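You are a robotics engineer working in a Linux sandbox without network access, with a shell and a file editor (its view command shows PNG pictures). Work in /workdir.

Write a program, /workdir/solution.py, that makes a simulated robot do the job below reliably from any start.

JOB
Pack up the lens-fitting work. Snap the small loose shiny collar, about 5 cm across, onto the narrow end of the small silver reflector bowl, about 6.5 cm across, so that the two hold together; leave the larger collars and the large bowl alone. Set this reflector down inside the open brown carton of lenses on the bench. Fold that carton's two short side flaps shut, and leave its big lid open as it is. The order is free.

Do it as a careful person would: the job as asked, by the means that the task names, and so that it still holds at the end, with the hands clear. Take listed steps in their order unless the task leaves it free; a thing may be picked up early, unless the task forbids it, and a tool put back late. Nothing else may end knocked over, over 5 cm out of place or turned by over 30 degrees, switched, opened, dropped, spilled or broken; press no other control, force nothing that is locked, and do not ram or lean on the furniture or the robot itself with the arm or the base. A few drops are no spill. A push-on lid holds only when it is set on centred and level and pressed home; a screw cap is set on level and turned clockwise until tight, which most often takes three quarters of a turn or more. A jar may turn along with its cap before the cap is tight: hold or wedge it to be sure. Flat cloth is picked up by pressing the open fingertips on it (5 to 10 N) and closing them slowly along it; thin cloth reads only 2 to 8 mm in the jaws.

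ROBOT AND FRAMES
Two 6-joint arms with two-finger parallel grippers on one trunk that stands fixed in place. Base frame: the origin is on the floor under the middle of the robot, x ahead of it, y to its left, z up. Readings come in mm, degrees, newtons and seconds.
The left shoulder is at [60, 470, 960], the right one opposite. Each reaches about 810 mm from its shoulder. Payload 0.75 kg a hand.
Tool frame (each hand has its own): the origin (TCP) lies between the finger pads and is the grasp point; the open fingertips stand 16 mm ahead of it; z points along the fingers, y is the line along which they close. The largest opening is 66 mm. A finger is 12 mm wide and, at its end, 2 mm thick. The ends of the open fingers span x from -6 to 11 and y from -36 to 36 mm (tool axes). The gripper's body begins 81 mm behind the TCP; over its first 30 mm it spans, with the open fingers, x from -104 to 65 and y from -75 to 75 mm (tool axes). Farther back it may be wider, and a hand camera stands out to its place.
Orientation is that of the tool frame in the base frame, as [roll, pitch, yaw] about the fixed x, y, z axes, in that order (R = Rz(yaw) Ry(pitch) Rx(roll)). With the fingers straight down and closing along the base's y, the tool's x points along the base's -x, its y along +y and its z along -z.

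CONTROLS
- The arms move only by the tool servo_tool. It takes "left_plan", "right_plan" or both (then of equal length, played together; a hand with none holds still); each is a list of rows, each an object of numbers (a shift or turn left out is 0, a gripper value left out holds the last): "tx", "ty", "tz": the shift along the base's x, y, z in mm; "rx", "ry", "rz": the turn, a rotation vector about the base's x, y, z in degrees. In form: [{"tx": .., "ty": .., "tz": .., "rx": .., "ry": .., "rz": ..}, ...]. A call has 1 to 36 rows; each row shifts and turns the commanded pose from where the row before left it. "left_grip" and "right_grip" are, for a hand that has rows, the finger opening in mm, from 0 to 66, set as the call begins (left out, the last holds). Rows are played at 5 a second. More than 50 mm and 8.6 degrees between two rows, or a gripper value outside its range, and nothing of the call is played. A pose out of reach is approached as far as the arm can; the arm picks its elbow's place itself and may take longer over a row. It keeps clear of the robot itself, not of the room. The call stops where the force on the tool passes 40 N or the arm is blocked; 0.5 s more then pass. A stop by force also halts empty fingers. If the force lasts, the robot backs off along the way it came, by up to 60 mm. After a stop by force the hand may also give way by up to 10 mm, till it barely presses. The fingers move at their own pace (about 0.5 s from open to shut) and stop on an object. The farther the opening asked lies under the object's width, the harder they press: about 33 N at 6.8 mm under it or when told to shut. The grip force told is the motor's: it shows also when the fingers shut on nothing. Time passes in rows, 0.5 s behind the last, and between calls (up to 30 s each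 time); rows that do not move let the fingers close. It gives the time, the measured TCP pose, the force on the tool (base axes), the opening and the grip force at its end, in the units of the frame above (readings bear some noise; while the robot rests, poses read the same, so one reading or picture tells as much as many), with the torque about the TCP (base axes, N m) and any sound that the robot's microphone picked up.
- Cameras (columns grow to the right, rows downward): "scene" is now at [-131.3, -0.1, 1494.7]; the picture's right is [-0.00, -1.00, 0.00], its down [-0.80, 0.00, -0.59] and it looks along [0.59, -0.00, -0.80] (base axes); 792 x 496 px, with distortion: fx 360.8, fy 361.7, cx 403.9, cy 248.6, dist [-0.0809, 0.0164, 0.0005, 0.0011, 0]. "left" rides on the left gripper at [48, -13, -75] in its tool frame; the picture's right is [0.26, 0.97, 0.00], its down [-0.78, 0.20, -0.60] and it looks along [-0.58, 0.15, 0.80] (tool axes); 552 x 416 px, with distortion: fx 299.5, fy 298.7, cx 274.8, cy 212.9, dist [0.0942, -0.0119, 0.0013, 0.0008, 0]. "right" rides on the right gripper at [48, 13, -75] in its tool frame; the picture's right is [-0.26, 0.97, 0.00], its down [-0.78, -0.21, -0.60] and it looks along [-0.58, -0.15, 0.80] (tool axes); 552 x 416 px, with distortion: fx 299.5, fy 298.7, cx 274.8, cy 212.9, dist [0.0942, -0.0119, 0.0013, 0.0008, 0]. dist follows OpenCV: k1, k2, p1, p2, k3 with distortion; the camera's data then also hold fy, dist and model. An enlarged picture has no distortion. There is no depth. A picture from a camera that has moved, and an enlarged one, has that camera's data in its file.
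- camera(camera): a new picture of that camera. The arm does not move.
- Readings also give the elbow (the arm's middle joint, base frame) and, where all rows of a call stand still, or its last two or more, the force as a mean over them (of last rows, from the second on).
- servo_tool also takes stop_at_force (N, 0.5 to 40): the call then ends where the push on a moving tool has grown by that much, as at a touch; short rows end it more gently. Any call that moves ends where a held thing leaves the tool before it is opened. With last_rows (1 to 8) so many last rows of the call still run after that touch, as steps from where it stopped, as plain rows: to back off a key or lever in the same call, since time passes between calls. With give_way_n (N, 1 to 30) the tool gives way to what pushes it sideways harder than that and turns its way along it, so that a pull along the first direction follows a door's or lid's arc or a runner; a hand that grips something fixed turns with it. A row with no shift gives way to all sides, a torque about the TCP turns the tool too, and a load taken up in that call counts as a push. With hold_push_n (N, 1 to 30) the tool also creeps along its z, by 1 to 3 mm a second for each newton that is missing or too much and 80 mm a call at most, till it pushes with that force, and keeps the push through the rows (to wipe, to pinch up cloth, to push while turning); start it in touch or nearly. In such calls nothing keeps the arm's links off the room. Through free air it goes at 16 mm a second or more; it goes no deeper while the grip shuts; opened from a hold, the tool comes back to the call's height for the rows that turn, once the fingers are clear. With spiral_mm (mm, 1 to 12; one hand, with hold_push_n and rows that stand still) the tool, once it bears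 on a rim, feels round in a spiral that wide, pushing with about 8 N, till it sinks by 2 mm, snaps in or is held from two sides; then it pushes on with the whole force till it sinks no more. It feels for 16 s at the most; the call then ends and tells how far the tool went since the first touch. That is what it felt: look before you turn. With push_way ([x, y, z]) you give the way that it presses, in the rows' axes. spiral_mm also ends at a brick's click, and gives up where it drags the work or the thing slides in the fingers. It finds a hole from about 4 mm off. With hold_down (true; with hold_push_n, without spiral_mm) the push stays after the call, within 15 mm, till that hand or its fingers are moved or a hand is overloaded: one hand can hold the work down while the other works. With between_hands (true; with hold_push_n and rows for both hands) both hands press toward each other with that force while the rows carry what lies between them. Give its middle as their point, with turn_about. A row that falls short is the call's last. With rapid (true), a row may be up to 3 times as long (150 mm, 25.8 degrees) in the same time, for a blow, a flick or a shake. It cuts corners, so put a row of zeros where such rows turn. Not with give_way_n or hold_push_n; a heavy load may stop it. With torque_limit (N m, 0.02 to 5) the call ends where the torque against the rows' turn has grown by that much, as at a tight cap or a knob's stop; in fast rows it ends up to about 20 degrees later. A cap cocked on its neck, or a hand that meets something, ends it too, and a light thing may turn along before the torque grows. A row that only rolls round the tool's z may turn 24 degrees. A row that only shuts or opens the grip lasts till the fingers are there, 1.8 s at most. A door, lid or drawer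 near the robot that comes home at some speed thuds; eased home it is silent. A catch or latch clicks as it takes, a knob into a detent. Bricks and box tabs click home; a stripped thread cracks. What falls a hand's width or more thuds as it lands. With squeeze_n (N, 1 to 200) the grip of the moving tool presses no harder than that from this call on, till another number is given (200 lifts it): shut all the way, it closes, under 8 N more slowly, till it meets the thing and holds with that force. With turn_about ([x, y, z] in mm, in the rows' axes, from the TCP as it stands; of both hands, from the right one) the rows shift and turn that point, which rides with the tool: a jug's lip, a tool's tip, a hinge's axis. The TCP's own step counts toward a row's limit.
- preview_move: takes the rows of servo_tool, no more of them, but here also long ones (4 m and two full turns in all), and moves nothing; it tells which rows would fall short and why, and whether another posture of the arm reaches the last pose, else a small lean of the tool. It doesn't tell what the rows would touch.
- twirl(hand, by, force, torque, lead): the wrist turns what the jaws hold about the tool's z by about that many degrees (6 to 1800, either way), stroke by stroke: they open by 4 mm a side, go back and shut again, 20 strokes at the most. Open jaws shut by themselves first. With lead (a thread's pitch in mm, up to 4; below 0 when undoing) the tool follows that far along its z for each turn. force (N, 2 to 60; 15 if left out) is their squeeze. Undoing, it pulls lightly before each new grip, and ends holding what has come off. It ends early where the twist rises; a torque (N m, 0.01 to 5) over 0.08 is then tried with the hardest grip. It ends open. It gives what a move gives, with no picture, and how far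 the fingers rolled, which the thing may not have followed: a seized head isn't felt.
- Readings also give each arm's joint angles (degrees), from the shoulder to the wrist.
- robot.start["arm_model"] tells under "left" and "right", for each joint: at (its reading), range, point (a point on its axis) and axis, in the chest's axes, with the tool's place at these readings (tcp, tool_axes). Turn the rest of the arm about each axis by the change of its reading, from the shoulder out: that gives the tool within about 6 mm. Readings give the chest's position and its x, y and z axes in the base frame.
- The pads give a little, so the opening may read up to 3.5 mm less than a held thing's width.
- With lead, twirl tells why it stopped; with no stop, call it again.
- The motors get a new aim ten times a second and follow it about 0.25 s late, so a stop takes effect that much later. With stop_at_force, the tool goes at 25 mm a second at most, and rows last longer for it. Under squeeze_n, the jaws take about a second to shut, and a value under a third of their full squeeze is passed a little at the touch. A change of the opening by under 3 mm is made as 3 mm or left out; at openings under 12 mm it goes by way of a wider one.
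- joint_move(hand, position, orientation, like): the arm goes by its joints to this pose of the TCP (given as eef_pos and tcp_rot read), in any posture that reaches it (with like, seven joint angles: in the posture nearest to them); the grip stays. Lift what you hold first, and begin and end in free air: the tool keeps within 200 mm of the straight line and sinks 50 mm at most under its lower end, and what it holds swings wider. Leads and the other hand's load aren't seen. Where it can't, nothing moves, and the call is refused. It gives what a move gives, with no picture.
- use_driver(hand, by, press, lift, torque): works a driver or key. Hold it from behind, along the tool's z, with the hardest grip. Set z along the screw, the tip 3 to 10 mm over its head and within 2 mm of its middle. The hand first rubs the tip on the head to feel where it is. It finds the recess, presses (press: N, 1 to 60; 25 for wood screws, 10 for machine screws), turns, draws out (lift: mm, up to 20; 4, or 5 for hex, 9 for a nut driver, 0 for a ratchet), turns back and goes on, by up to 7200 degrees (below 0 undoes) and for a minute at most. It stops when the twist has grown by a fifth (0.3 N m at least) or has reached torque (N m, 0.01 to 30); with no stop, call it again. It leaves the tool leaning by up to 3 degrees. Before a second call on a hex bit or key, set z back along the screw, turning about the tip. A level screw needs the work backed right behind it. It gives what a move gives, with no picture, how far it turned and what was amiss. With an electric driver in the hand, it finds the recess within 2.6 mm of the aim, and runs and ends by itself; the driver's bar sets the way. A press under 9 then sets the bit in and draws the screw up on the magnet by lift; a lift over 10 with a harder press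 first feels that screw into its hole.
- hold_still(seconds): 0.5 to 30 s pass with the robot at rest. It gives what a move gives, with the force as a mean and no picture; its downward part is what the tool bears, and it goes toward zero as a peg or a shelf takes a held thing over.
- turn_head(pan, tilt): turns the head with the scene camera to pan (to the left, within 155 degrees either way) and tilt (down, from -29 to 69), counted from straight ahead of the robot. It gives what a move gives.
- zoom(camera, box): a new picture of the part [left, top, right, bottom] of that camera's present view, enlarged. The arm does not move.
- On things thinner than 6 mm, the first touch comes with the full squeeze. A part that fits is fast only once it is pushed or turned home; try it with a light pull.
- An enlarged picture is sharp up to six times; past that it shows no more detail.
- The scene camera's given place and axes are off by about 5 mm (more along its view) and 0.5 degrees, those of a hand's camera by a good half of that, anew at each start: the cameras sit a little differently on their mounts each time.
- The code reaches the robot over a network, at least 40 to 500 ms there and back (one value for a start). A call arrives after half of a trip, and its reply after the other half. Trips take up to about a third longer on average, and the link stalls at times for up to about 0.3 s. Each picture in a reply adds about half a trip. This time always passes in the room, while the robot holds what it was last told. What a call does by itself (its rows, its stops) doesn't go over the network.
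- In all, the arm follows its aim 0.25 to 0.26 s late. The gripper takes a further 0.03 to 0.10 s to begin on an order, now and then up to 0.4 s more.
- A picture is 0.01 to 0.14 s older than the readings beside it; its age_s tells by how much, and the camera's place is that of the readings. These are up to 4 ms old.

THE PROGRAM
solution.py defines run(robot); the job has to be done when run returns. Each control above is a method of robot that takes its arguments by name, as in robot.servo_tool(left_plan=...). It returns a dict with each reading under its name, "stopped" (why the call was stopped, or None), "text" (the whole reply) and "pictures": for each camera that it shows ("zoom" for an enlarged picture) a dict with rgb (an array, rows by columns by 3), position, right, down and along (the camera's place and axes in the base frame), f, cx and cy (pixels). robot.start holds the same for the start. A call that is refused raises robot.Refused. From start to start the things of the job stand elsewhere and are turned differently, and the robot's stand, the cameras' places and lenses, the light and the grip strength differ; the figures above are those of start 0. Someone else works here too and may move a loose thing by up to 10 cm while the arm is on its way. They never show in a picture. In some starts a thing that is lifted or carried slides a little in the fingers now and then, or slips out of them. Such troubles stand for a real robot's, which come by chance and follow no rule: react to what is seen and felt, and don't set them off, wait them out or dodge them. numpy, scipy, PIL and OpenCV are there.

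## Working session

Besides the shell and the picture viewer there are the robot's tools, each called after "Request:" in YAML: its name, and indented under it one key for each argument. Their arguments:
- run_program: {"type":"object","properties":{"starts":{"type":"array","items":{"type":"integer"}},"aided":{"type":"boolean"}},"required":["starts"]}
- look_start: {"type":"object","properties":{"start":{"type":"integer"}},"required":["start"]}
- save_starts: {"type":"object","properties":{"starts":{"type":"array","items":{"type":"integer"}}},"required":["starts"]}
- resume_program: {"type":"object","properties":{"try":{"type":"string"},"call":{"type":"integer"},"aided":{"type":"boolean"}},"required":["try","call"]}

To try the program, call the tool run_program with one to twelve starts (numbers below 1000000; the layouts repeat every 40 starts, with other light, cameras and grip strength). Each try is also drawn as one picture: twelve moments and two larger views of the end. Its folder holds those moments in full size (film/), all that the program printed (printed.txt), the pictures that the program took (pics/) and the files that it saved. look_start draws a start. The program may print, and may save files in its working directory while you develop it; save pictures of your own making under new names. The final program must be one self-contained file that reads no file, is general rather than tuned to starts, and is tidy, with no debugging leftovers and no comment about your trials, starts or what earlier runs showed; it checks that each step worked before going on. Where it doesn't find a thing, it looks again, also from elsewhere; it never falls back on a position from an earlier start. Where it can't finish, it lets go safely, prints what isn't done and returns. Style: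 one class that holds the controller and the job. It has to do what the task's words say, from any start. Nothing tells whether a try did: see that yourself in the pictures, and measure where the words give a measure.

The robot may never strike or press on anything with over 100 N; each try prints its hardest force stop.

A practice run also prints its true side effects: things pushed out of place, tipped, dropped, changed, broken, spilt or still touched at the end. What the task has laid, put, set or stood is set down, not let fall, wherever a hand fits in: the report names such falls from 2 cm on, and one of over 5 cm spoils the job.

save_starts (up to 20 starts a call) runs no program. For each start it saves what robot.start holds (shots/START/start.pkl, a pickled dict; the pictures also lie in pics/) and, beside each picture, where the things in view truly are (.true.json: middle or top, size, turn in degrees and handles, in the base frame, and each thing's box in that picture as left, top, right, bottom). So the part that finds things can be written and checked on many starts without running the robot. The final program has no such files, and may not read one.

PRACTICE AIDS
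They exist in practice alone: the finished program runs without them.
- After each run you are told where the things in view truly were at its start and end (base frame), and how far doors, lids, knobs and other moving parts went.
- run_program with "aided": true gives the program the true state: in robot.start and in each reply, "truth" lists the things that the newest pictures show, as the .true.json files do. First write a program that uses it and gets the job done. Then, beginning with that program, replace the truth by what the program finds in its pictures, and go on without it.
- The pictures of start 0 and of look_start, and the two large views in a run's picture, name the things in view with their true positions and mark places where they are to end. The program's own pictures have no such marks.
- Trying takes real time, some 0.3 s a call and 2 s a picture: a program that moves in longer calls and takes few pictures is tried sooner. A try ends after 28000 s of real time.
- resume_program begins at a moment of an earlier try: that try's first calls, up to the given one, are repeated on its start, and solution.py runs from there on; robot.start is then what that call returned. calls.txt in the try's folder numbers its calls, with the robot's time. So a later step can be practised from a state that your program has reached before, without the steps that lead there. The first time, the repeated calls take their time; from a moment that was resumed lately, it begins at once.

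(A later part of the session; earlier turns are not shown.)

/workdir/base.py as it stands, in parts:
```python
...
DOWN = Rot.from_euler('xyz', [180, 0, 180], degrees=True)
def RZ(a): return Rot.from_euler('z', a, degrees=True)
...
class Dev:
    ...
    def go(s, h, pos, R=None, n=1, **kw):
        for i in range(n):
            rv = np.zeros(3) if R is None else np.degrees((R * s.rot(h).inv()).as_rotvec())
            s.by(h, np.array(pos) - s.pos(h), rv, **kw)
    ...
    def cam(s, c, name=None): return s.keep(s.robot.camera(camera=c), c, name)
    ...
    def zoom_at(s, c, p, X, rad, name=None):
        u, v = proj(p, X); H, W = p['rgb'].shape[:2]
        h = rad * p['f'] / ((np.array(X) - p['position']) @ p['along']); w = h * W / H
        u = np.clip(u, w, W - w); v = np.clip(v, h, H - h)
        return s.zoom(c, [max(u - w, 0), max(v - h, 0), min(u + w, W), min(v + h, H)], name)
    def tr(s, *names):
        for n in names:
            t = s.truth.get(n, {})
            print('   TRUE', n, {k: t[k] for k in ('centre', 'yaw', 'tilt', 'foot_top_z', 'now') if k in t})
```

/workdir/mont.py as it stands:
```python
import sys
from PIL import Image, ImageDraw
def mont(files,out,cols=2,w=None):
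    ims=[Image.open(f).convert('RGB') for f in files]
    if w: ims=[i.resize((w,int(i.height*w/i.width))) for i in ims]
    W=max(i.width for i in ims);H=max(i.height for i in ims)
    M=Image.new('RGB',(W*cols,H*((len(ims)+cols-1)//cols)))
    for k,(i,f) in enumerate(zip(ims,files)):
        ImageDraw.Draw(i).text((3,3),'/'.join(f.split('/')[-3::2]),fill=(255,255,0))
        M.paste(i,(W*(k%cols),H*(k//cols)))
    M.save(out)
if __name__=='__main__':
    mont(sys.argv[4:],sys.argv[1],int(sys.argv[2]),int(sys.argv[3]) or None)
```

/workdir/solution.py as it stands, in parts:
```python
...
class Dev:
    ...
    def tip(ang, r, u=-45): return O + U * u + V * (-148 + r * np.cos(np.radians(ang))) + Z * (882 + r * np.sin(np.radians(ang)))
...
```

View /workdir/v/a.png

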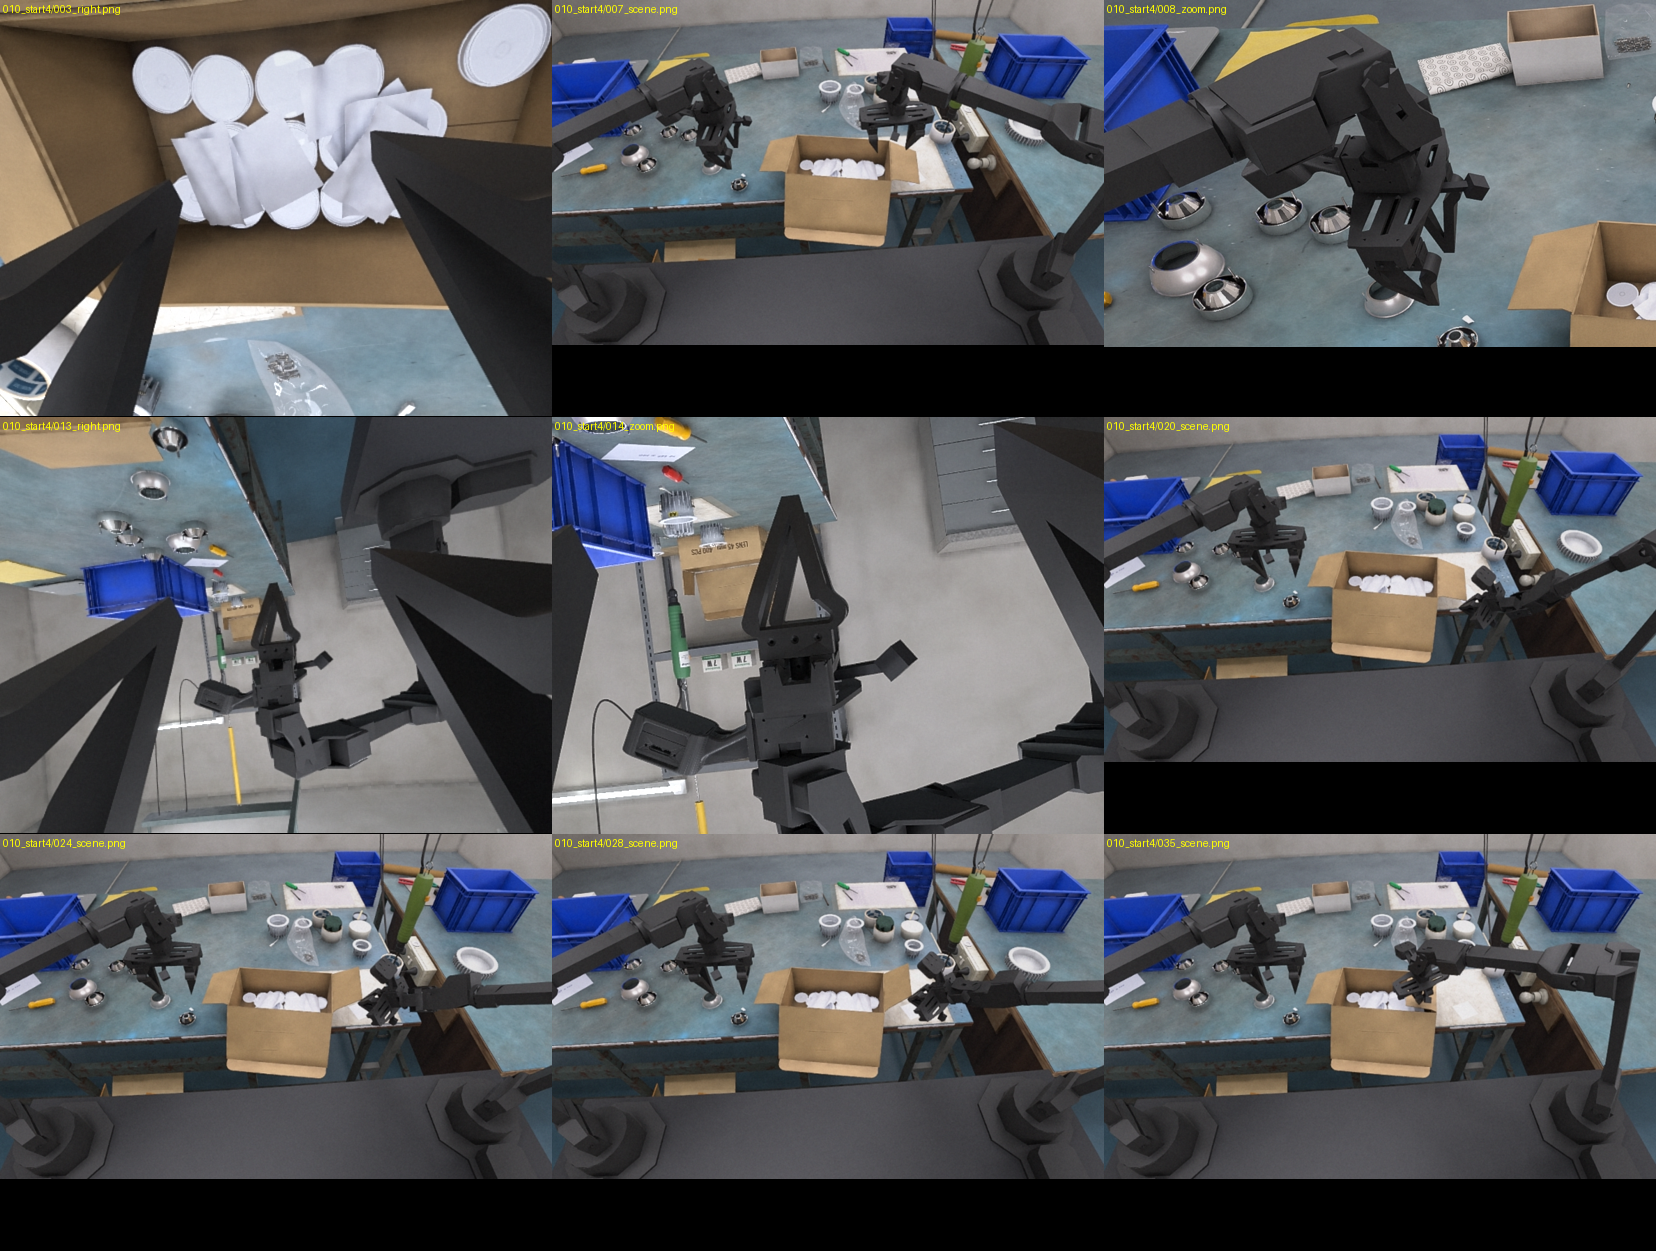

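```bash
cd /workdir; R=runs/010_start4; sed -n 8,36p $R/printed.txt | cut -c1-150; python3 -c "
from PIL import Image
a=Image.open('$R/pics/014_zoom.png').rotate(180).resize((1104,834),Image.LANCZOS);b=Image.open('$R/pics/003_right.png').rotate(180)
M=Image.new('RGB',(1656,834));M.paste(a,(0,0));M.paste(b,(1104,0));M.paste(Image.open('$R/pics/039_right.png').rotate(180),(1104,417));M.save('v/a.png')"
```

```text
 r 23.0 [298.4, -297.7, 995.2] [179.6, 43.9, -139.9] F [8.4, 6.5, 2.7] op 0.0 25.6  
 r 24.5 [363.5, -326.7, 952.9] [-178.2, 50.8, -133.8] F [-2.6, 1.2, 2.8] op 0.0 26.1  
 r 26.1 [365.5, -326.7, 842.9] [179.9, 50.3, -135.5] F [2.6, 0.1, 6.6] op 0.0 25.9  
 r 27.4 [367.8, -276.8, 845.8] [178.4, 49.5, -136.9] F [-9.7, -8.0, 4.7] op 0.0 25.9  
   TRUE right dust flap {'centre': [429.0, -242.0, 871.0], 'now': 196.1}
 r 29.3 [370.7, -273.9, 870.1] [179.1, 48.3, -135.3] F [-1.4, -5.0, -11.4] op 0.0 25.7  
 r 30.6 [375.2, -272.7, 904.3] [-179.3, 50.3, -135.6] F [1.9, -3.4, -9.5] op 0.0 25.8  
 r 31.6 [373.0, -267.1, 923.6] [-180.0, 49.8, -139.1] F [2.7, -3.1, -6.1] op 0.0 25.5  
   TRUE right dust flap {'centre': [436.0, -232.0, 905.0], 'now': 147.0}
   TRUE lens carton {'centre': [462.0, -68.0, 820.0], 'yaw': -100.0, 'tilt': 1, 'foot_top_z': [760.0, 881.0]}
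 r 33.2 [373.6, -265.1, 926.6] [179.7, 48.9, -139.9] F [3.3, -3.3, -4.0] op 0.0 26.3  
 r 34.4 [373.9, -261.5, 930.2] [179.6, 48.0, -140.7] F [-0.1, -4.1, -0.5] op 0.0 26.0  
 r 35.7 [374.5, -259.7, 932.2] [-179.5, 47.4, -140.1] F [-1.8, -0.8, -1.4] op 0.0 25.8  
   TRUE right dust flap {'centre': [439.0, -227.0, 911.0], 'now': 137.4}
   TRUE lens carton {'centre': [462.0, -68.0, 820.0], 'yaw': -100.0, 'tilt': 1, 'foot_top_z': [760.0, 881.0]}
 r 37.3 [375.1, -257.7, 934.3] [179.8, 47.2, -141.0] F [-2.4, -3.6, -1.9] op 0.0 26.2  
 r 38.5 [376.2, -255.3, 937.1] [179.9, 47.0, -141.3] F [-5.1, -5.3, -0.5] op 0.0 25.4  
 r 39.6 [378.1, -253.1, 940.6] [-179.8, 46.7, -141.8] F [-9.3, -4.8, -1.6] op 0.0 25.9  
 r 41.9 [400.2, -149.4, 912.0] [-179.6, 9.6, -157.1] F [-9.8, -10.7, -1.2] op 0.0 25.6  
 r 43.0 [399.4, -142.6, 902.0] [-179.8, 5.9, -159.5] F [-11.6, -10.4, -1.4] op 0.0 26.0  
   TRUE right dust flap {'centre': [451.0, -154.0, 883.0], 'now': 1.5}
   TRUE lens carton {'centre': [470.0, -50.0, 820.0], 'yaw': -100.0, 'tilt': 0, 'foot_top_z': [760.0, 881.0]}
 r 44.6 [400.4, -145.8, 899.6] [179.8, 5.5, -159.7] F [10.3, 13.6, 6.5] op 0.0 25.5  {'heard': 'thud'}
   TRUE right dust flap {'centre': [451.0, -155.0, 881.0], 'now': -0.0}
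 r 46.7 [402.1, -156.9, 982.8] [-179.3, 3.8, -159.7] F [0.7, 1.5, -7.9] op 0.0 26.2  
   TRUE right dust flap {'centre': [451.0, -155.0, 881.0], 'now': -0.0}
   TRUE right dust flap {'centre': [451.0, -155.0, 881.0], 'now': -0.0}
   TRUE lens carton {'centre': [470.0, -50.0, 821.0], 'yaw': -100.0, 'tilt': 0, 'foot_top_z': [761.0, 880.0]}
 r 55.0 [391.3, -182.6, 949.0] [179.4, 22.9, -152.1] F [11.0, 9.8, -1.7] op 0.0 25.7  
```

View /workdir/v/a.png

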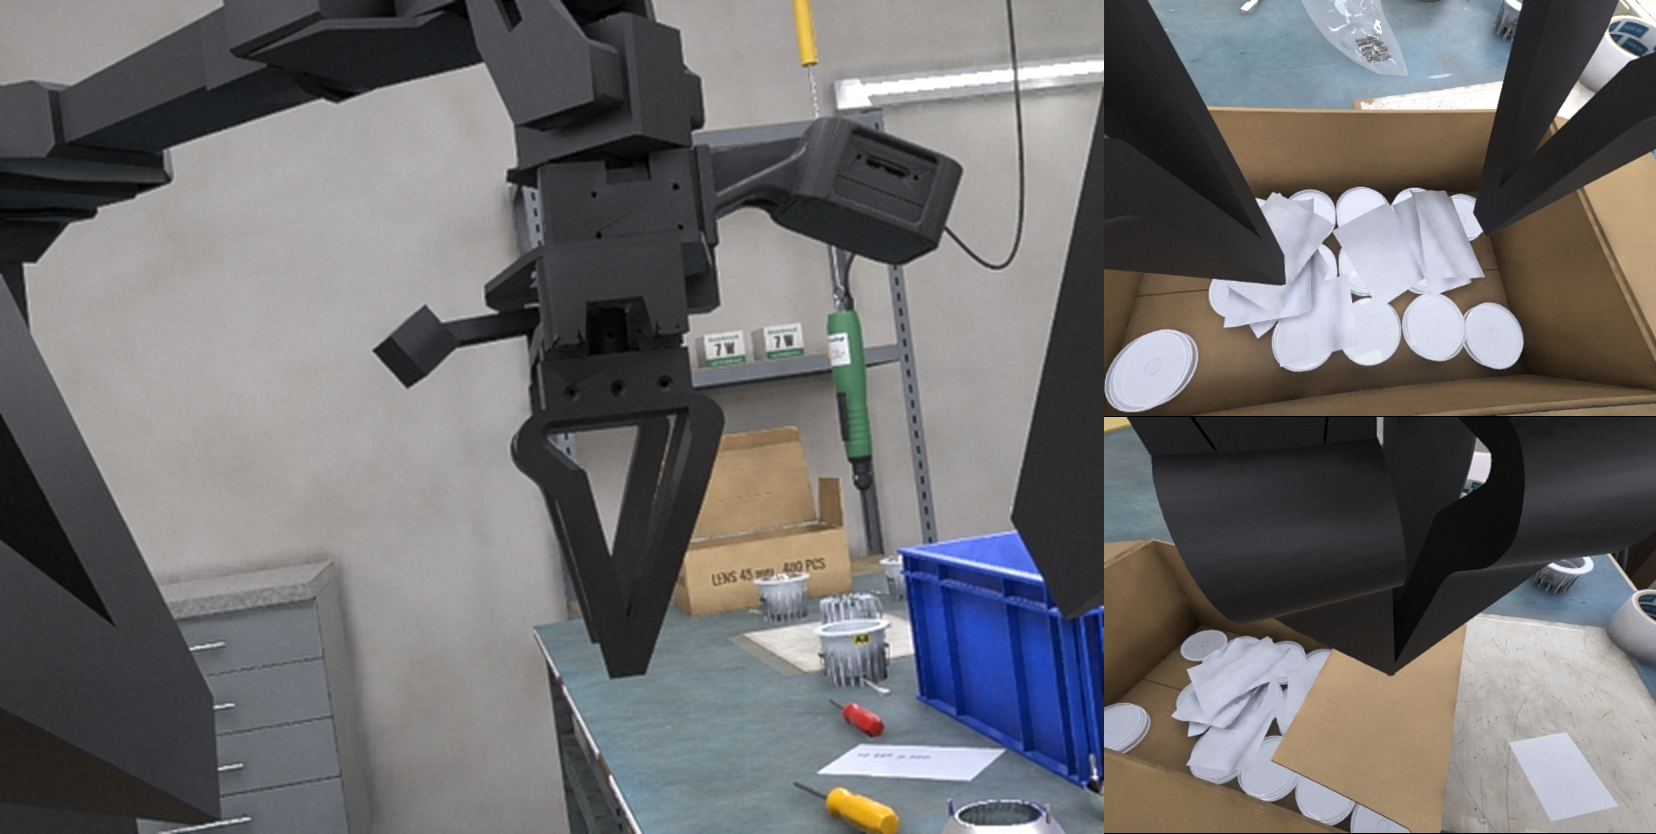

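```bash
cd /workdir
cat > contents.py <<'E'
import json,numpy as np
from PIL import Image,ImageDraw
U=np.array([.985,-.174]);V=np.array([.174,.985])
L={};T={}
for i in range(40):
    th=[]
    for c in('scene','left','right'): th+=json.load(open(f'shots/{i}/pics/000_{c}.true.json'))['things']
    o=[t['top'] for t in th if t['name']=='lens carton' and 'top' in t]
    if not o: continue
    o=np.array(o[0][:2]);f=lambda p:(round(float((np.array(p[:2])-o)@U)),round(float((np.array(p[:2])-o)@V)))
    for t in th:
        if t['name']=='lens':
            p=f(t['centre']);k=next((k for k in L if np.hypot(k[0]-p[0],k[1]-p[1])<12),p);L[k]=max(L.get(k,0),t['foot_top_z'][1])
        if t['name']=='tissue paper':
            p=f(t['centre']);k=next((k for k in T if np.hypot(k[0]-p[0],k[1]-p[1])<3),p);T[k]=[(*f(c),c[2]) for c in t['corners']]+[t['top_z']]
    b=[t for t in th if t['name']=='reflector bowl']
    if b: 
        p=f(b[0]['centre']);print(i,'bowl uv',p,'reach',int(np.hypot(b[0]['centre'][0]-60,b[0]['centre'][1]-470)),end=' | ')
print();print(sorted(L.items()));
for k,v in T.items(): print(k,v)
E
python3 contents.py
cat > exp7.py <<'E'
def tool(t, tilt): return RZ(t) * Rot.from_euler('y', -tilt, degrees=True) * DOWN
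def run(robot):
    d = Dev(robot); h = 'right'
    p = d.cam('scene'); O = np.array(d.truth['lens carton lid']['centre']) + [132, -24, 0]; O[2] = 790
    robot.turn_head(pan=15, tilt=48)
    d.go('left', [330, 560, 1050], tool(0, 0))
    d.go(h, [O[0] - 10, O[1] - 15, 1000], tool(20, -5), n=2)
    p = d.cam(h, 'top')
    d.zoom_at(h, p, O, 130, 'topz')
    p = d.cam('scene', 'scene')
    d.go('left', [O[0] - 80, O[1] + 330, 900], tool(-50, 15), n=2)
    d.cam('left', 'left'); d.tr('reflector bowl', 'reflector collar')
    print(O)
E
cat base.py exp7.py > solution.py
```

```text
0 bowl uv (110, 295) reach 622 | 1 bowl uv (113, 402) reach 620 | 2 bowl uv (99, 309) reach 586 | 3 bowl uv (129, 341) reach 629 | 4 bowl uv (15, 449) reach 504 | 5 bowl uv (144, 274) reach 659 | 7 bowl uv (148, 405) reach 607 | 8 bowl uv (74, 304) reach 565 | 9 bowl uv (76, 422) reach 518 | 10 bowl uv (96, 326) reach 600 | 11 bowl uv (163, 429) reach 618 | 12 bowl uv (-15, 225) reach 489 | 13 bowl uv (148, 410) reach 606 | 14 bowl uv (108, 311) reach 615 | 15 bowl uv (-3, 441) reach 487 | 16 bowl uv (53, 464) reach 486 | 17 bowl uv (90, 332) reach 593 | 18 bowl uv (59, 256) reach 585 | 19 bowl uv (-28, 431) reach 403 | 20 bowl uv (132, 412) reach 623 | 21 bowl uv (119, 264) reach 595 | 22 bowl uv (29, 406) reach 521 | 23 bowl uv (47, 332) reach 551 | 24 bowl uv (110, 414) reach 600 | 26 bowl uv (113, 456) reach 601 | 27 bowl uv (15, 444) reach 565 | 28 bowl uv (67, 351) reach 566 | 30 bowl uv (125, 425) reach 615 | 31 bowl uv (65, 261) reach 588 | 32 bowl uv (112, 267) reach 632 | 33 bowl uv (68, 458) reach 583 | 34 bowl uv (190, 304) reach 697 | 35 bowl uv (-14, 251) reach 478 | 36 bowl uv (181, 321) reach 620 | 37 bowl uv (75, 302) reach 541 | 39 bowl uv (34, 284) reach 552 | 
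[((-53, -122), 781.0), ((-51, 121), 778.0), ((-45, -75), 792.0), ((-43, -25), 788.0), ((4, -74), 771.0), ((7, -25), 794.0), ((54, -24), 791.0)]
(-31, 14) [(-10, 45, 780.0), (-60, 38, 779.0), (-53, -16, 792.0), (-3, -10, 796.0), 796.0]
(15, -40) [(59, -48, 791.0), (33, 2, 793.0), (-30, -32, 793.0), (-4, -82, 792.0), 795.0]
(24, -89) [(73, -106, 785.0), (57, -52, 788.0), (-25, -73, 798.0), (-11, -118, 770.0), 800.0]
(28, -95) [(67, -67, 800.0), (-13, -71, 799.0), (-11, -123, 788.0), (68, -114, 778.0), 805.0]
(17, 47) [(63, 81, 785.0), (-32, 77, 784.0), (-27, 17, 800.0), (67, 17, 790.0), 800.0]
(24, 47) [(76, 52, 785.0), (10, 96, 788.0), (-28, 41, 790.0), (39, 0, 793.0), 798.0]
(17, 52) [(76, 47, 784.0), (34, 105, 774.0), (-40, 55, 778.0), (1, 2, 799.0), 799.0]
(-9, 327) [(-1, 331, 760.0), (-8, 337, 760.0), (-17, 323, 764.0), (-11, 318, 760.0), 764.0]
```

Request:
run_program:
  starts: [6,25,38]
  aided: true

```text
start 6: the program ran to its end; ended at 12 s after 11 calls; force stops 0; side effects: none; picture: runs/011_start6/film.png
truly, at the start (base frame, mm): lens carton top [462.0, -68.0, 764.0], turned -90.0 degrees; right dust flap middle [428.0, -255.0, 870.0], turned to 196.1 degrees (shut 0.0, open 190.0); left dust flap middle [495.0, 121.0, 869.0], turned to 193.4 degrees (shut 0.0, open 190.0); lens carton lid middle [330.0, -44.0, 819.0], turned to 232.2 degrees (shut 0.0, open 190.0); tuck flap middle [263.0, -33.0, 754.0], turned to 38.0 degrees (shut 0.0, open 100.0); lens carton middle [462.0, -68.0, 820.0], turned -100.0 degrees; tissue paper middle [434.0, -50.0, 786.0], its own corners [[410.0, -20.0, 779.0], [407.0, -75.0, 792.0], [457.0, -77.0, 796.0], [460.0, -22.0, 780.0]], 100% lying open; tissue paper middle [470.0, -110.0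, 793.0], its own corners [[427.0, -94.0, 793.0], [444.0, -148.0, 792.0], [512.0, -126.0, 791.0], [495.0, -72.0, 793.0]], 100% lying open; tissue paper middle [470.0, -160.0, 790.0], its own corners [[425.0, -136.0, 798.0], [431.0, -182.0, 770.0], [515.0, -185.0, 785.0], [509.0, -129.0, 788.0]], 92% lying open; tissue paper middle [473.0, -166.0, 794.0], its own corners [[437.0, -136.0, 799.0], [430.0, -187.0, 788.0], [509.0, -192.0, 778.0], [516.0, -146.0, 800.0]], 94% lying open; tissue paper middle [487.0, -25.0, 786.0], its own corners [[444.0, 13.0, 784.0], [438.0, -47.0, 800.0], [531.0, -63.0, 790.0], [538.0, 1.0, 785.0]], 96% lying open; tissue paper middle [494.0, -26.0, 790.0], its own corners [[489.0, 25.0, 788.0], [442.0, -23.0, 790.0], [500.0, -75.0, 793.0], [546.0, -30.0, 785.0]], 99% lying open; tissue paper middle [488.0, -20.0, 782.0], its own corners [[432.0, -7.0, 778.0], [463.0, -66.0, 799.0], [545.0, -35.0, 784.0], [514.0, 29.0, 774.0]], 99% lying open; lens middle [511.0, -101.0, 790.0], turned -21.0 degrees; lens middle [511.0, -104.0, 787.0], turned -67.0 degrees; lens middle [512.0, -103.0, 784.0], turned -72.0 degrees
truly, at the end (base frame, mm): reflector bowl middle [639.0, 116.0, 776.0], turned 166.0 degrees; lens carton top [462.0, -68.0, 764.0], turned -90.0 degrees; right dust flap middle [428.0, -255.0, 870.0], turned to 196.1 degrees (shut 0.0, open 190.0); left dust flap middle [495.0, 121.0, 869.0], turned to 193.4 degrees (shut 0.0, open 190.0); reflector collar middle [460.0, 260.0, 774.0], turned -90.0 degrees; tissue paper middle [510.0, 256.0, 762.0], its own corners [[501.0, 253.0, 764.0], [506.0, 247.0, 760.0], [519.0, 258.0, 760.0], [513.0, 265.0, 760.0]], 100% lying open; lens carton middle [462.0, -68.0, 820.0], turned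 -100.0 degrees; lens middle [465.0, -94.0, 792.0], turned -88.0 degrees; tissue paper middle [470.0, -110.0, 793.0], its own corners [[427.0, -94.0, 793.0], [444.0, -148.0, 792.0], [512.0, -126.0, 791.0], [495.0, -72.0, 793.0]], 100% lying open; lens middle [465.0, -95.0, 789.0], turned -33.0 degrees; lens middle [415.0, -85.0, 787.0], turned -73.0 degrees; lens middle [463.0, -96.0, 787.0], turned -14.0 degrees; lens carton lid middle [330.0, -44.0, 819.0], turned to 232.2 degrees (shut 0.0, open 190.0); tissue paper middle [434.0, -50.0, 786.0], its own corners [[410.0, -20.0, 779.0], [407.0, -75.0, 792.0], [457.0, -77.0, 796.0], [460.0, -22.0, 780.0]], 100% lying open; lens middle [415.0, -87.0, 784.0], turned -78.0 degrees; lens middle [463.0, -96.0, 784.0], turned -63.0 degrees
truly, parts that move: right dust flap turns from 0 (shut) to 190 (open) degrees: 196.1 at the start, 196.1 to 196.1 on the way, 196.1 at the end; left dust flap turns from 0 (shut) to 190 (open) degrees: 193.4 at the start, 193.4 to 193.4 on the way, 193.4 at the end; lens carton lid turns from 0 (shut) to 190 (open) degrees: 232.2 at the start, 232.2 to 232.2 on the way, 232.2 at the end; tuck flap turns from 0 (shut) to 100 (open) degrees: 38 at the start, 38 to 38 on the way, 38 at the end
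 l 3.7 [330.4, 563.2, 1048.4] [-180.0, -0.8, -180.0] F [11.6, 5.7, 6.0] op 66.0 0.1  
 r 6.0 [438.6, -85.2, 1005.0] [179.6, -4.9, -161.5] F [-5.2, -4.2, 1.8] op 66.0 0.1  
 r 6.9 [440.0, -85.0, 994.2] [-180.0, -5.8, -161.5] F [2.4, 3.1, 0.8] op 66.0 0.0  
 l 11.0 [377.2, 263.4, 905.8] [179.6, 15.7, 130.5] F [-10.3, 6.3, 0.9] op 66.0 0.3  
 l 12.1 [381.5, 259.8, 898.8] [-179.9, 15.3, 129.7] F [-11.8, 6.0, 0.9] op 66.0 0.1  
   TRUE reflector bowl {'centre': [639.0, 116.0, 776.0], 'yaw': 166.0, 'tilt': 0, 'foot_top_z': [760.0, 793.0]}
   TRUE reflector collar {'centre': [460.0, 260.0, 774.0], 'yaw': -90.0, 'tilt': 0, 'foot_top_z': [760.0, 788.0]}
[462. -68. 790.]

start 25: the program ran to its end; ended at 16 s after 11 calls; force stops 0; side effects: none; picture: runs/011_start25/film.png
truly, at the start (base frame, mm): lens carton top [462.0, -68.0, 764.0], turned -90.0 degrees; right dust flap middle [428.0, -255.0, 870.0], turned to 196.1 degrees (shut 0.0, open 190.0); left dust flap middle [495.0, 121.0, 869.0], turned to 193.4 degrees (shut 0.0, open 190.0); lens carton lid middle [330.0, -44.0, 819.0], turned to 232.2 degrees (shut 0.0, open 190.0); tuck flap middle [263.0, -33.0, 754.0], turned to 38.0 degrees (shut 0.0, open 100.0); lens carton middle [462.0, -68.0, 820.0], turned -100.0 degrees; tissue paper middle [434.0, -50.0, 786.0], its own corners [[410.0, -20.0, 779.0], [407.0, -75.0, 792.0], [457.0, -77.0, 796.0], [460.0, -22.0, 780.0]], 100% lying open; tissue paper middle [470.0, -110.0, 793.0], its own corners [[427.0, -94.0, 793.0], [444.0, -148.0, 792.0], [512.0, -126.0, 791.0], [495.0, -72.0, 793.0]], 100% lying open; tissue paper middle [470.0, -160.0, 790.0], its own corners [[425.0, -136.0, 798.0], [431.0, -182.0, 770.0], [515.0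, -185.0, 785.0], [509.0, -129.0, 788.0]], 92% lying open; tissue paper middle [473.0, -166.0, 794.0], its own corners [[437.0, -136.0, 799.0], [430.0, -187.0, 788.0], [509.0, -192.0, 778.0], [516.0, -146.0, 800.0]], 94% lying open; tissue paper middle [487.0, -25.0, 786.0], its own corners [[444.0, 13.0, 784.0], [438.0, -47.0, 800.0], [531.0, -63.0, 790.0], [538.0, 1.0, 785.0]], 96% lying open; tissue paper middle [494.0, -26.0, 790.0], its own corners [[489.0, 25.0, 788.0], [442.0, -23.0, 790.0], [500.0, -75.0, 793.0], [546.0, -30.0, 785.0]], 99% lying open; lens middle [511.0, -101.0, 790.0], turned -21.0 degrees; tissue paper middle [488.0, -20.0, 782.0], its own corners [[432.0, -7.0, 778.0], [463.0, -66.0, 799.0], [545.0, -35.0, 784.0], [514.0, 29.0, 774.0]], 99% lying open; lens middle [511.0, -104.0, 787.0], turned -67.0 degrees; lens middle [512.0, -103.0, 784.0], turned -72.0 degrees
truly, at the end (base frame, mm): reflector bowl middle [579.0, 159.0, 776.0], turned -4.0 degrees; lens carton top [462.0, -68.0, 764.0], turned -90.0 degrees; right dust flap middle [428.0, -255.0, 870.0], turned to 196.1 degrees (shut 0.0, open 190.0); left dust flap middle [495.0, 121.0, 869.0], turned to 193.4 degrees (shut 0.0, open 190.0); reflector collar middle [460.0, 260.0, 774.0], turned -90.0 degrees; tissue paper middle [510.0, 256.0, 762.0], its own corners [[501.0, 253.0, 764.0], [506.0, 247.0, 760.0], [519.0, 258.0, 760.0], [513.0, 265.0, 760.0]], 100% lying open; lens carton middle [462.0, -68.0, 820.0], turned -100.0 degrees; lens middle [465.0, -94.0, 792.0], turned -88.0 degrees; tissue paper middle [470.0, -110.0, 793.0], its own corners [[427.0, -94.0, 793.0], [444.0, -148.0, 792.0], [512.0, -126.0, 791.0], [495.0, -72.0, 793.0]], 100% lying open; lens middle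 [465.0, -95.0, 789.0], turned -33.0 degrees; lens middle [463.0, -96.0, 787.0], turned -14.0 degrees; lens middle [415.0, -85.0, 787.0], turned -73.0 degrees; lens middle [405.0, -134.0, 790.0], turned -83.0 degrees; lens middle [415.0, -87.0, 784.0], turned -78.0 degrees; lens middle [463.0, -96.0, 784.0], turned -63.0 degrees; lens carton lid middle [330.0, -44.0, 819.0], turned to 232.2 degrees (shut 0.0, open 190.0)
truly, parts that move: right dust flap turns from 0 (shut) to 190 (open) degrees: 196.1 at the start, 196.1 to 196.1 on the way, 196.1 at the end; left dust flap turns from 0 (shut) to 190 (open) degrees: 193.4 at the start, 193.4 to 193.4 on the way, 193.4 at the end; lens carton lid turns from 0 (shut) to 190 (open) degrees: 232.2 at the start, 232.2 to 232.2 on the way, 232.2 at the end; tuck flap turns from 0 (shut) to 100 (open) degrees: 38 at the start, 38 to 38 on the way, 38 at the end
 l 4.3 [331.2, 560.7, 1048.9] [180.0, -0.5, -180.0] F [13.5, 5.4, 7.4] op 66.1 0.2  
 r 6.7 [436.6, -85.0, 1004.5] [179.6, -5.3, -161.4] F [-7.3, -7.2, -0.6] op 66.1 0.0  
 r 7.9 [437.8, -84.4, 1005.7] [179.4, -4.9, -161.3] F [-6.8, -6.0, -0.4] op 66.1 0.0  
 l 13.5 [376.4, 269.6, 902.8] [179.8, 15.3, 130.7] F [-10.2, 6.8, 0.3] op 66.1 0.0  
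 l 14.8 [383.2, 260.3, 899.9] [179.8, 15.3, 129.9] F [-11.5, 8.0, -2.7] op 66.1 0.0  
   TRUE reflector bowl {'centre': [579.0, 159.0, 776.0], 'yaw': -4.0, 'tilt': 0, 'foot_top_z': [760.0, 793.0]}
   TRUE reflector collar {'centre': [460.0, 260.0, 774.0], 'yaw': -90.0, 'tilt': 0, 'foot_top_z': [760.0, 788.0]}
[462. -68. 790.]

start 38: the program ran to its end; ended at 16 s after 11 calls; force stops 0; side effects: none; picture: runs/011_start38/film.png
truly, at the start (base frame, mm): lens carton top [462.0, -68.0, 764.0], turned -90.0 degrees; right dust flap middle [428.0, -255.0, 870.0], turned to 196.1 degrees (shut 0.0, open 190.0); left dust flap middle [495.0, 121.0, 869.0], turned to 193.4 degrees (shut 0.0, open 190.0); lens carton lid middle [330.0, -44.0, 819.0], turned to 232.2 degrees (shut 0.0, open 190.0); tuck flap middle [263.0, -33.0, 754.0], turned to 38.0 degrees (shut 0.0, open 100.0); lens carton middle [462.0, -68.0, 820.0], turned -100.0 degrees; tissue paper middle [434.0, -50.0, 786.0], its own corners [[410.0, -20.0, 779.0], [407.0, -75.0, 792.0], [457.0, -77.0, 796.0], [460.0, -22.0, 780.0]], 100% lying open; tissue paper middle [470.0, -110.0, 793.0], its own corners [[427.0, -94.0, 793.0], [444.0, -148.0, 792.0], [512.0, -126.0, 791.0], [495.0, -72.0, 793.0]], 100% lying open; tissue paper middle [470.0, -160.0, 790.0], its own corners [[425.0, -136.0, 798.0], [431.0, -182.0, 770.0], [515.0, -185.0, 785.0], [509.0, -129.0, 788.0]], 92% lying open; tissue paper middle [473.0, -166.0, 794.0], its own corners [[437.0, -136.0, 799.0], [430.0, -187.0, 788.0], [509.0, -192.0, 778.0], [516.0, -146.0, 800.0]], 94% lying open; tissue paper middle [487.0, -25.0, 786.0], its own corners [[444.0, 13.0, 784.0], [438.0, -47.0, 800.0], [531.0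, -63.0, 790.0], [538.0, 1.0, 785.0]], 96% lying open; tissue paper middle [494.0, -26.0, 790.0], its own corners [[489.0, 25.0, 788.0], [442.0, -23.0, 790.0], [500.0, -75.0, 793.0], [546.0, -30.0, 785.0]], 99% lying open; tissue paper middle [488.0, -20.0, 782.0], its own corners [[432.0, -7.0, 778.0], [463.0, -66.0, 799.0], [545.0, -35.0, 784.0], [514.0, 29.0, 774.0]], 99% lying open; lens middle [511.0, -101.0, 790.0], turned -21.0 degrees; lens middle [511.0, -104.0, 787.0], turned -67.0 degrees; lens middle [512.0, -103.0, 784.0], turned -72.0 degrees
truly, at the end (base frame, mm): reflector bowl middle [560.0, 152.0, 776.0], turned 159.0 degrees; lens carton top [462.0, -68.0, 764.0], turned -90.0 degrees; right dust flap middle [428.0, -255.0, 870.0], turned to 196.1 degrees (shut 0.0, open 190.0); left dust flap middle [495.0, 121.0, 869.0], turned to 193.4 degrees (shut 0.0, open 190.0); reflector collar middle [460.0, 260.0, 774.0], turned -90.0 degrees; tissue paper middle [510.0, 256.0, 762.0], its own corners [[501.0, 253.0, 764.0], [506.0, 247.0, 760.0], [519.0, 258.0, 760.0], [513.0, 265.0, 760.0]], 100% lying open; lens carton middle [462.0, -68.0, 820.0], turned -100.0 degrees; lens middle [465.0, -94.0, 792.0], turned -88.0 degrees; tissue paper middle [470.0, -110.0, 793.0], its own corners [[427.0, -94.0, 793.0], [444.0, -148.0, 792.0], [512.0, -126.0, 791.0], [495.0, -72.0, 793.0]], 100% lying open; lens middle [465.0, -95.0, 789.0], turned -33.0 degrees; lens middle [463.0, -96.0, 787.0], turned -14.0 degrees; lens middle [415.0, -85.0, 787.0], turned -73.0 degrees; lens carton lid middle [330.0, -44.0, 819.0], turned to 232.2 degrees (shut 0.0, open 190.0); lens middle [405.0, -134.0, 790.0], turned -83.0 degrees; lens middle [463.0, -96.0, 784.0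], turned -63.0 degrees; lens middle [415.0, -87.0, 784.0], turned -78.0 degrees
truly, parts that move: right dust flap turns from 0 (shut) to 190 (open) degrees: 196.1 at the start, 196.1 to 196.1 on the way, 196.1 at the end; left dust flap turns from 0 (shut) to 190 (open) degrees: 193.4 at the start, 193.4 to 193.4 on the way, 193.4 at the end; lens carton lid turns from 0 (shut) to 190 (open) degrees: 232.2 at the start, 232.2 to 232.2 on the way, 232.2 at the end; tuck flap turns from 0 (shut) to 100 (open) degrees: 38 at the start, 38 to 38 on the way, 38 at the end
 l 5.9 [327.2, 558.2, 1055.3] [-178.9, -0.6, 179.8] F [-10.9, -3.7, -6.6] op 65.9 0.0  
 r 8.2 [439.2, -84.1, 1003.5] [179.3, -4.5, -161.3] F [-12.1, -12.3, -5.3] op 65.9 0.0  
 r 9.4 [440.3, -83.7, 1003.7] [179.3, -4.4, -161.2] F [-10.4, -9.5, -1.9] op 65.9 0.1  
 l 14.2 [377.3, 269.9, 897.0] [-179.5, 14.5, 130.4] F [-10.8, 6.2, -0.4] op 65.9 0.0  
 l 15.3 [382.3, 259.9, 899.3] [179.9, 15.1, 129.8] F [-10.9, 8.6, -0.7] op 65.9 0.1  
   TRUE reflector bowl {'centre': [560.0, 152.0, 776.0], 'yaw': 159.0, 'tilt': 0, 'foot_top_z': [760.0, 793.0]}
   TRUE reflector collar {'centre': [460.0, 260.0, 774.0], 'yaw': -90.0, 'tilt': 0, 'foot_top_z': [760.0, 788.0]}
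[462. -68. 790.]
```

```bash
cd /workdir; python3 mont.py v/a.png 3 552 $(for R in $(ls -d runs/011*); do ls $R/pics/*.png | tail -n 3; done)
```

```text
(no output)
```

View /workdir/v/a.png

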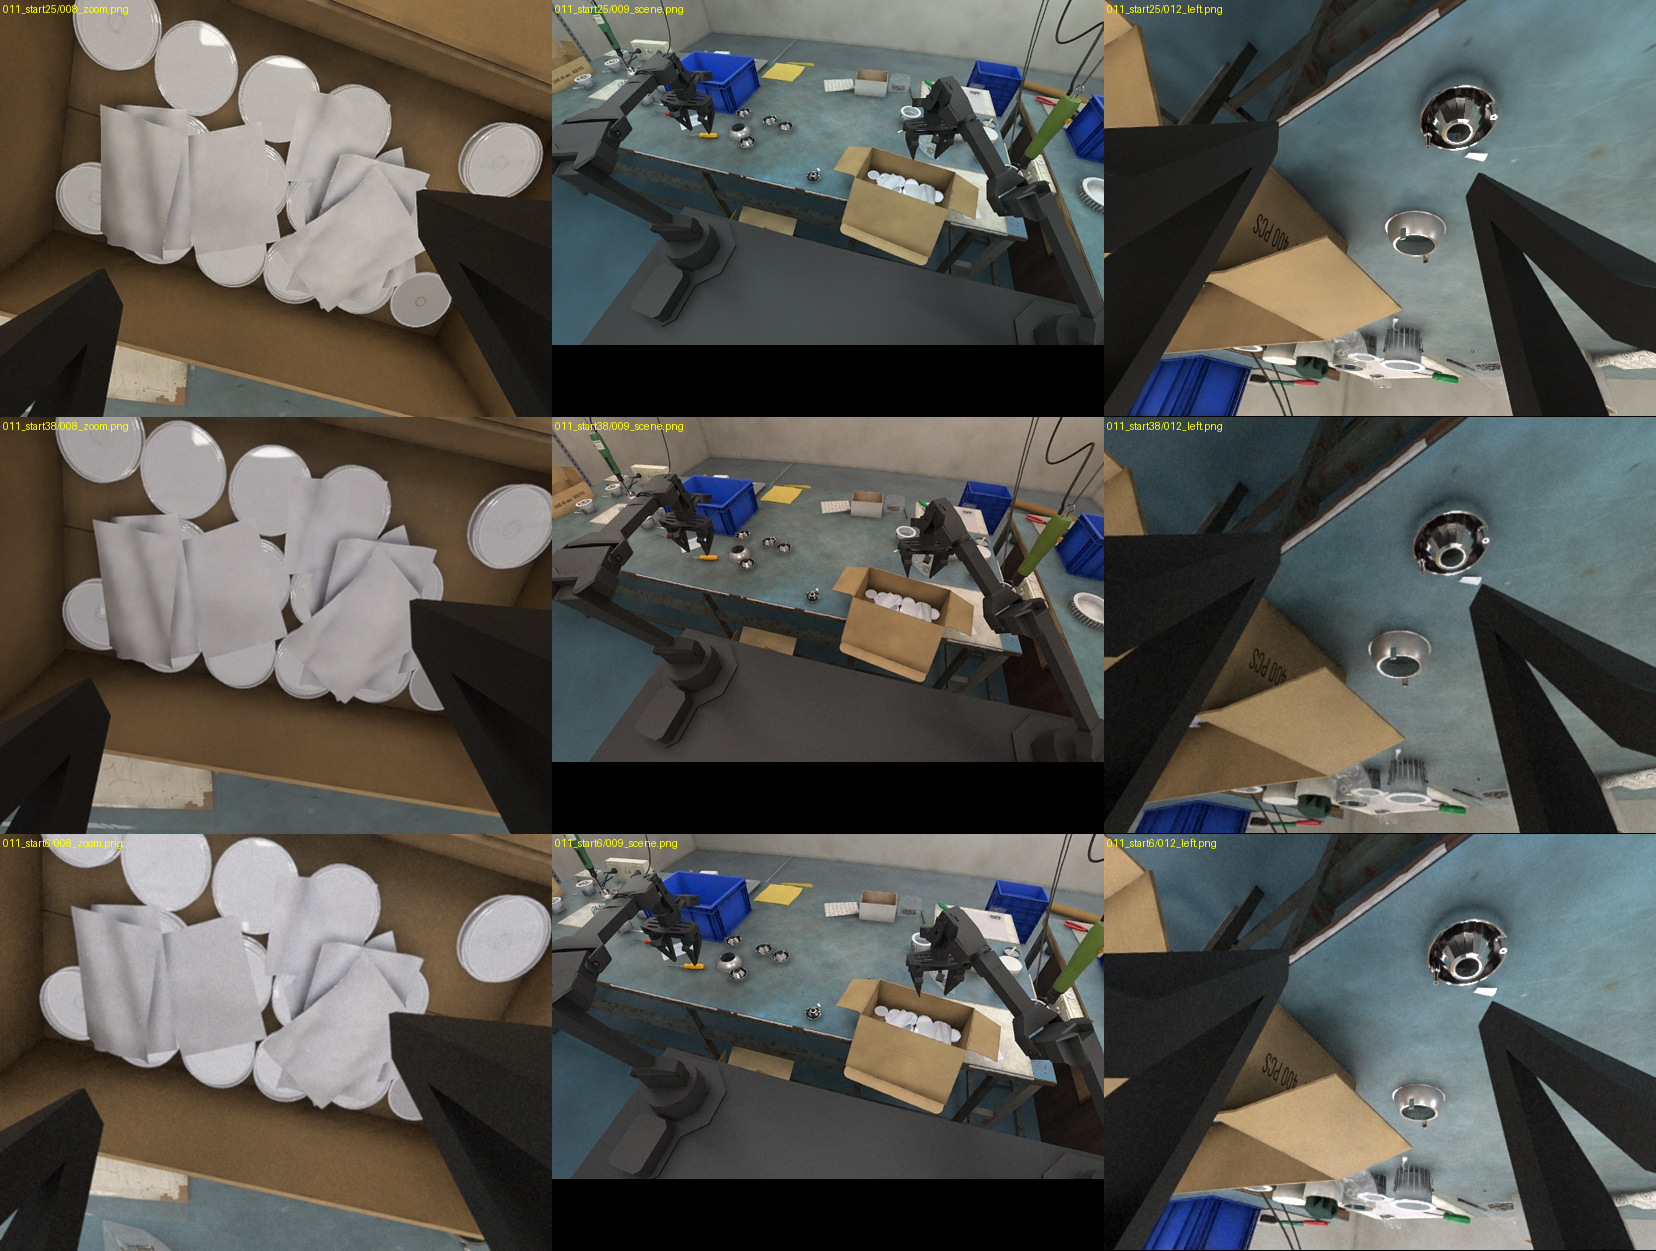

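```bash
cd /workdir
cat > feas.py <<'E'
import numpy as np, itertools
from scipy.spatial.transform import Rotation as Rot
DOWN = Rot.from_euler('xyz', [180, 0, 180], degrees=True)
def RZ(a): return Rot.from_euler('z', a, degrees=True)
def box(x,y,z,n=4): return np.array(list(itertools.product(np.linspace(*x,n),np.linspace(*y,n),np.linspace(*z,n))))
def grip(op):
    P=[]
    for s in(1,-1):
        for z in np.linspace(16,-81,12):
            w=np.interp(-z,[-16,44,81],[6,27,22]);t=np.interp(-z,[-16,44,81],[3,26,28])
            P+=[(x,s*y,z) for x in(-w,0,w) for y in(op/2,op/2+t)]
    cam=[(x,y,z) for x,z in((54,-62),(65,-73),(50,-85),(40,-75)) for y in(-23,-3)]
    d4=[(x,y,z) for x,z in((-92,-97),(-104,-125),(-50,-113)) for y in(-22,0,22)]
    return np.vstack([P,box((-34,34),(-75,75),(-81,-111),6),cam,d4])
G=grip(62)
def clear(P):
    # distance to the walls (carton frame); outside region treated as solid up to the rim
    d_in=np.minimum(82-np.abs(P[:,0]),148-np.abs(P[:,1]));dz=P[:,2]-882
    return np.where(d_in>0,np.hypot(d_in,np.maximum(dz,0)),dz).min()
for nm,O in dict(A=(462,-68),B=(462,-118),C=(412,-118),D=(412,-68),E=(412,-18),F=(512,-118),G=(462,-168)).items():
    S=RZ(10).apply([60-O[0],470-O[1],960])
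    for flip in(0,1):
      for vmax in (30,60):
        best=(-99,)
        for a in range(10,50,5):
            for t in range(-95,-20,5):
                R=RZ(t)*Rot.from_euler('y',-a,degrees=True)*DOWN*RZ(180*flip)
                Q=R.apply(G);w=R.apply([0,0,-200])
                for u in range(-20,41,10):
                    for v in range(0,vmax+1,10):
                        T=np.array([u,v,792+26+15])
                        if np.linalg.norm(T+w-S)>597: continue
                        c=clear(Q+T)
                        if c>best[0]: best=(round(c),a,t,u,v)
        print(nm,'flip',flip,'vmax',vmax,best)
E
python3 feas.py
```

```text
A flip 0 vmax 30 (21, 25, -25, 30, 30)
A flip 0 vmax 60 (21, 25, -25, 30, 30)
A flip 1 vmax 30 (12, 20, -55, 10, 30)
A flip 1 vmax 60 (20, 15, -25, 0, 50)
B flip 0 vmax 30 (8, 40, -30, 40, 30)
B flip 0 vmax 60 (10, 25, -45, 10, 60)
B flip 1 vmax 30 (-6, 35, -50, 20, 30)
B flip 1 vmax 60 (0, 25, -25, 0, 60)
C flip 0 vmax 30 (17, 30, -25, 30, 30)
C flip 0 vmax 60 (17, 30, -25, 30, 30)
C flip 1 vmax 30 (7, 30, -50, 30, 20)
C flip 1 vmax 60 (19, 15, -25, 0, 60)
D flip 0 vmax 30 (22, 15, -90, 0, 20)
D flip 0 vmax 60 (24, 10, -90, 0, 50)
D flip 1 vmax 30 (26, 10, -25, 0, 30)
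D flip 1 vmax 60 (30, 10, -25, 10, 40)
E flip 0 vmax 30 (24, 10, -90, 0, 30)
E flip 0 vmax 60 (24, 10, -90, 0, 50)
E flip 1 vmax 30 (30, 10, -25, 10, 30)
E flip 1 vmax 60 (30, 10, -25, 10, 40)
F flip 0 vmax 30 (-16, 45, -35, 20, 30)
F flip 0 vmax 60 (-2, 35, -40, 10, 60)
F flip 1 vmax 30 (-33, 35, -30, -20, 30)
F flip 1 vmax 60 (-15, 30, -35, -10, 60)
G flip 0 vmax 30 (-16, 45, -60, 0, 30)
G flip 0 vmax 60 (-9, 40, -40, 10, 60)
G flip 1 vmax 30 (-36, 40, -60, -20, 30)
G flip 1 vmax 60 (-22, 35, -30, -10, 60)
```

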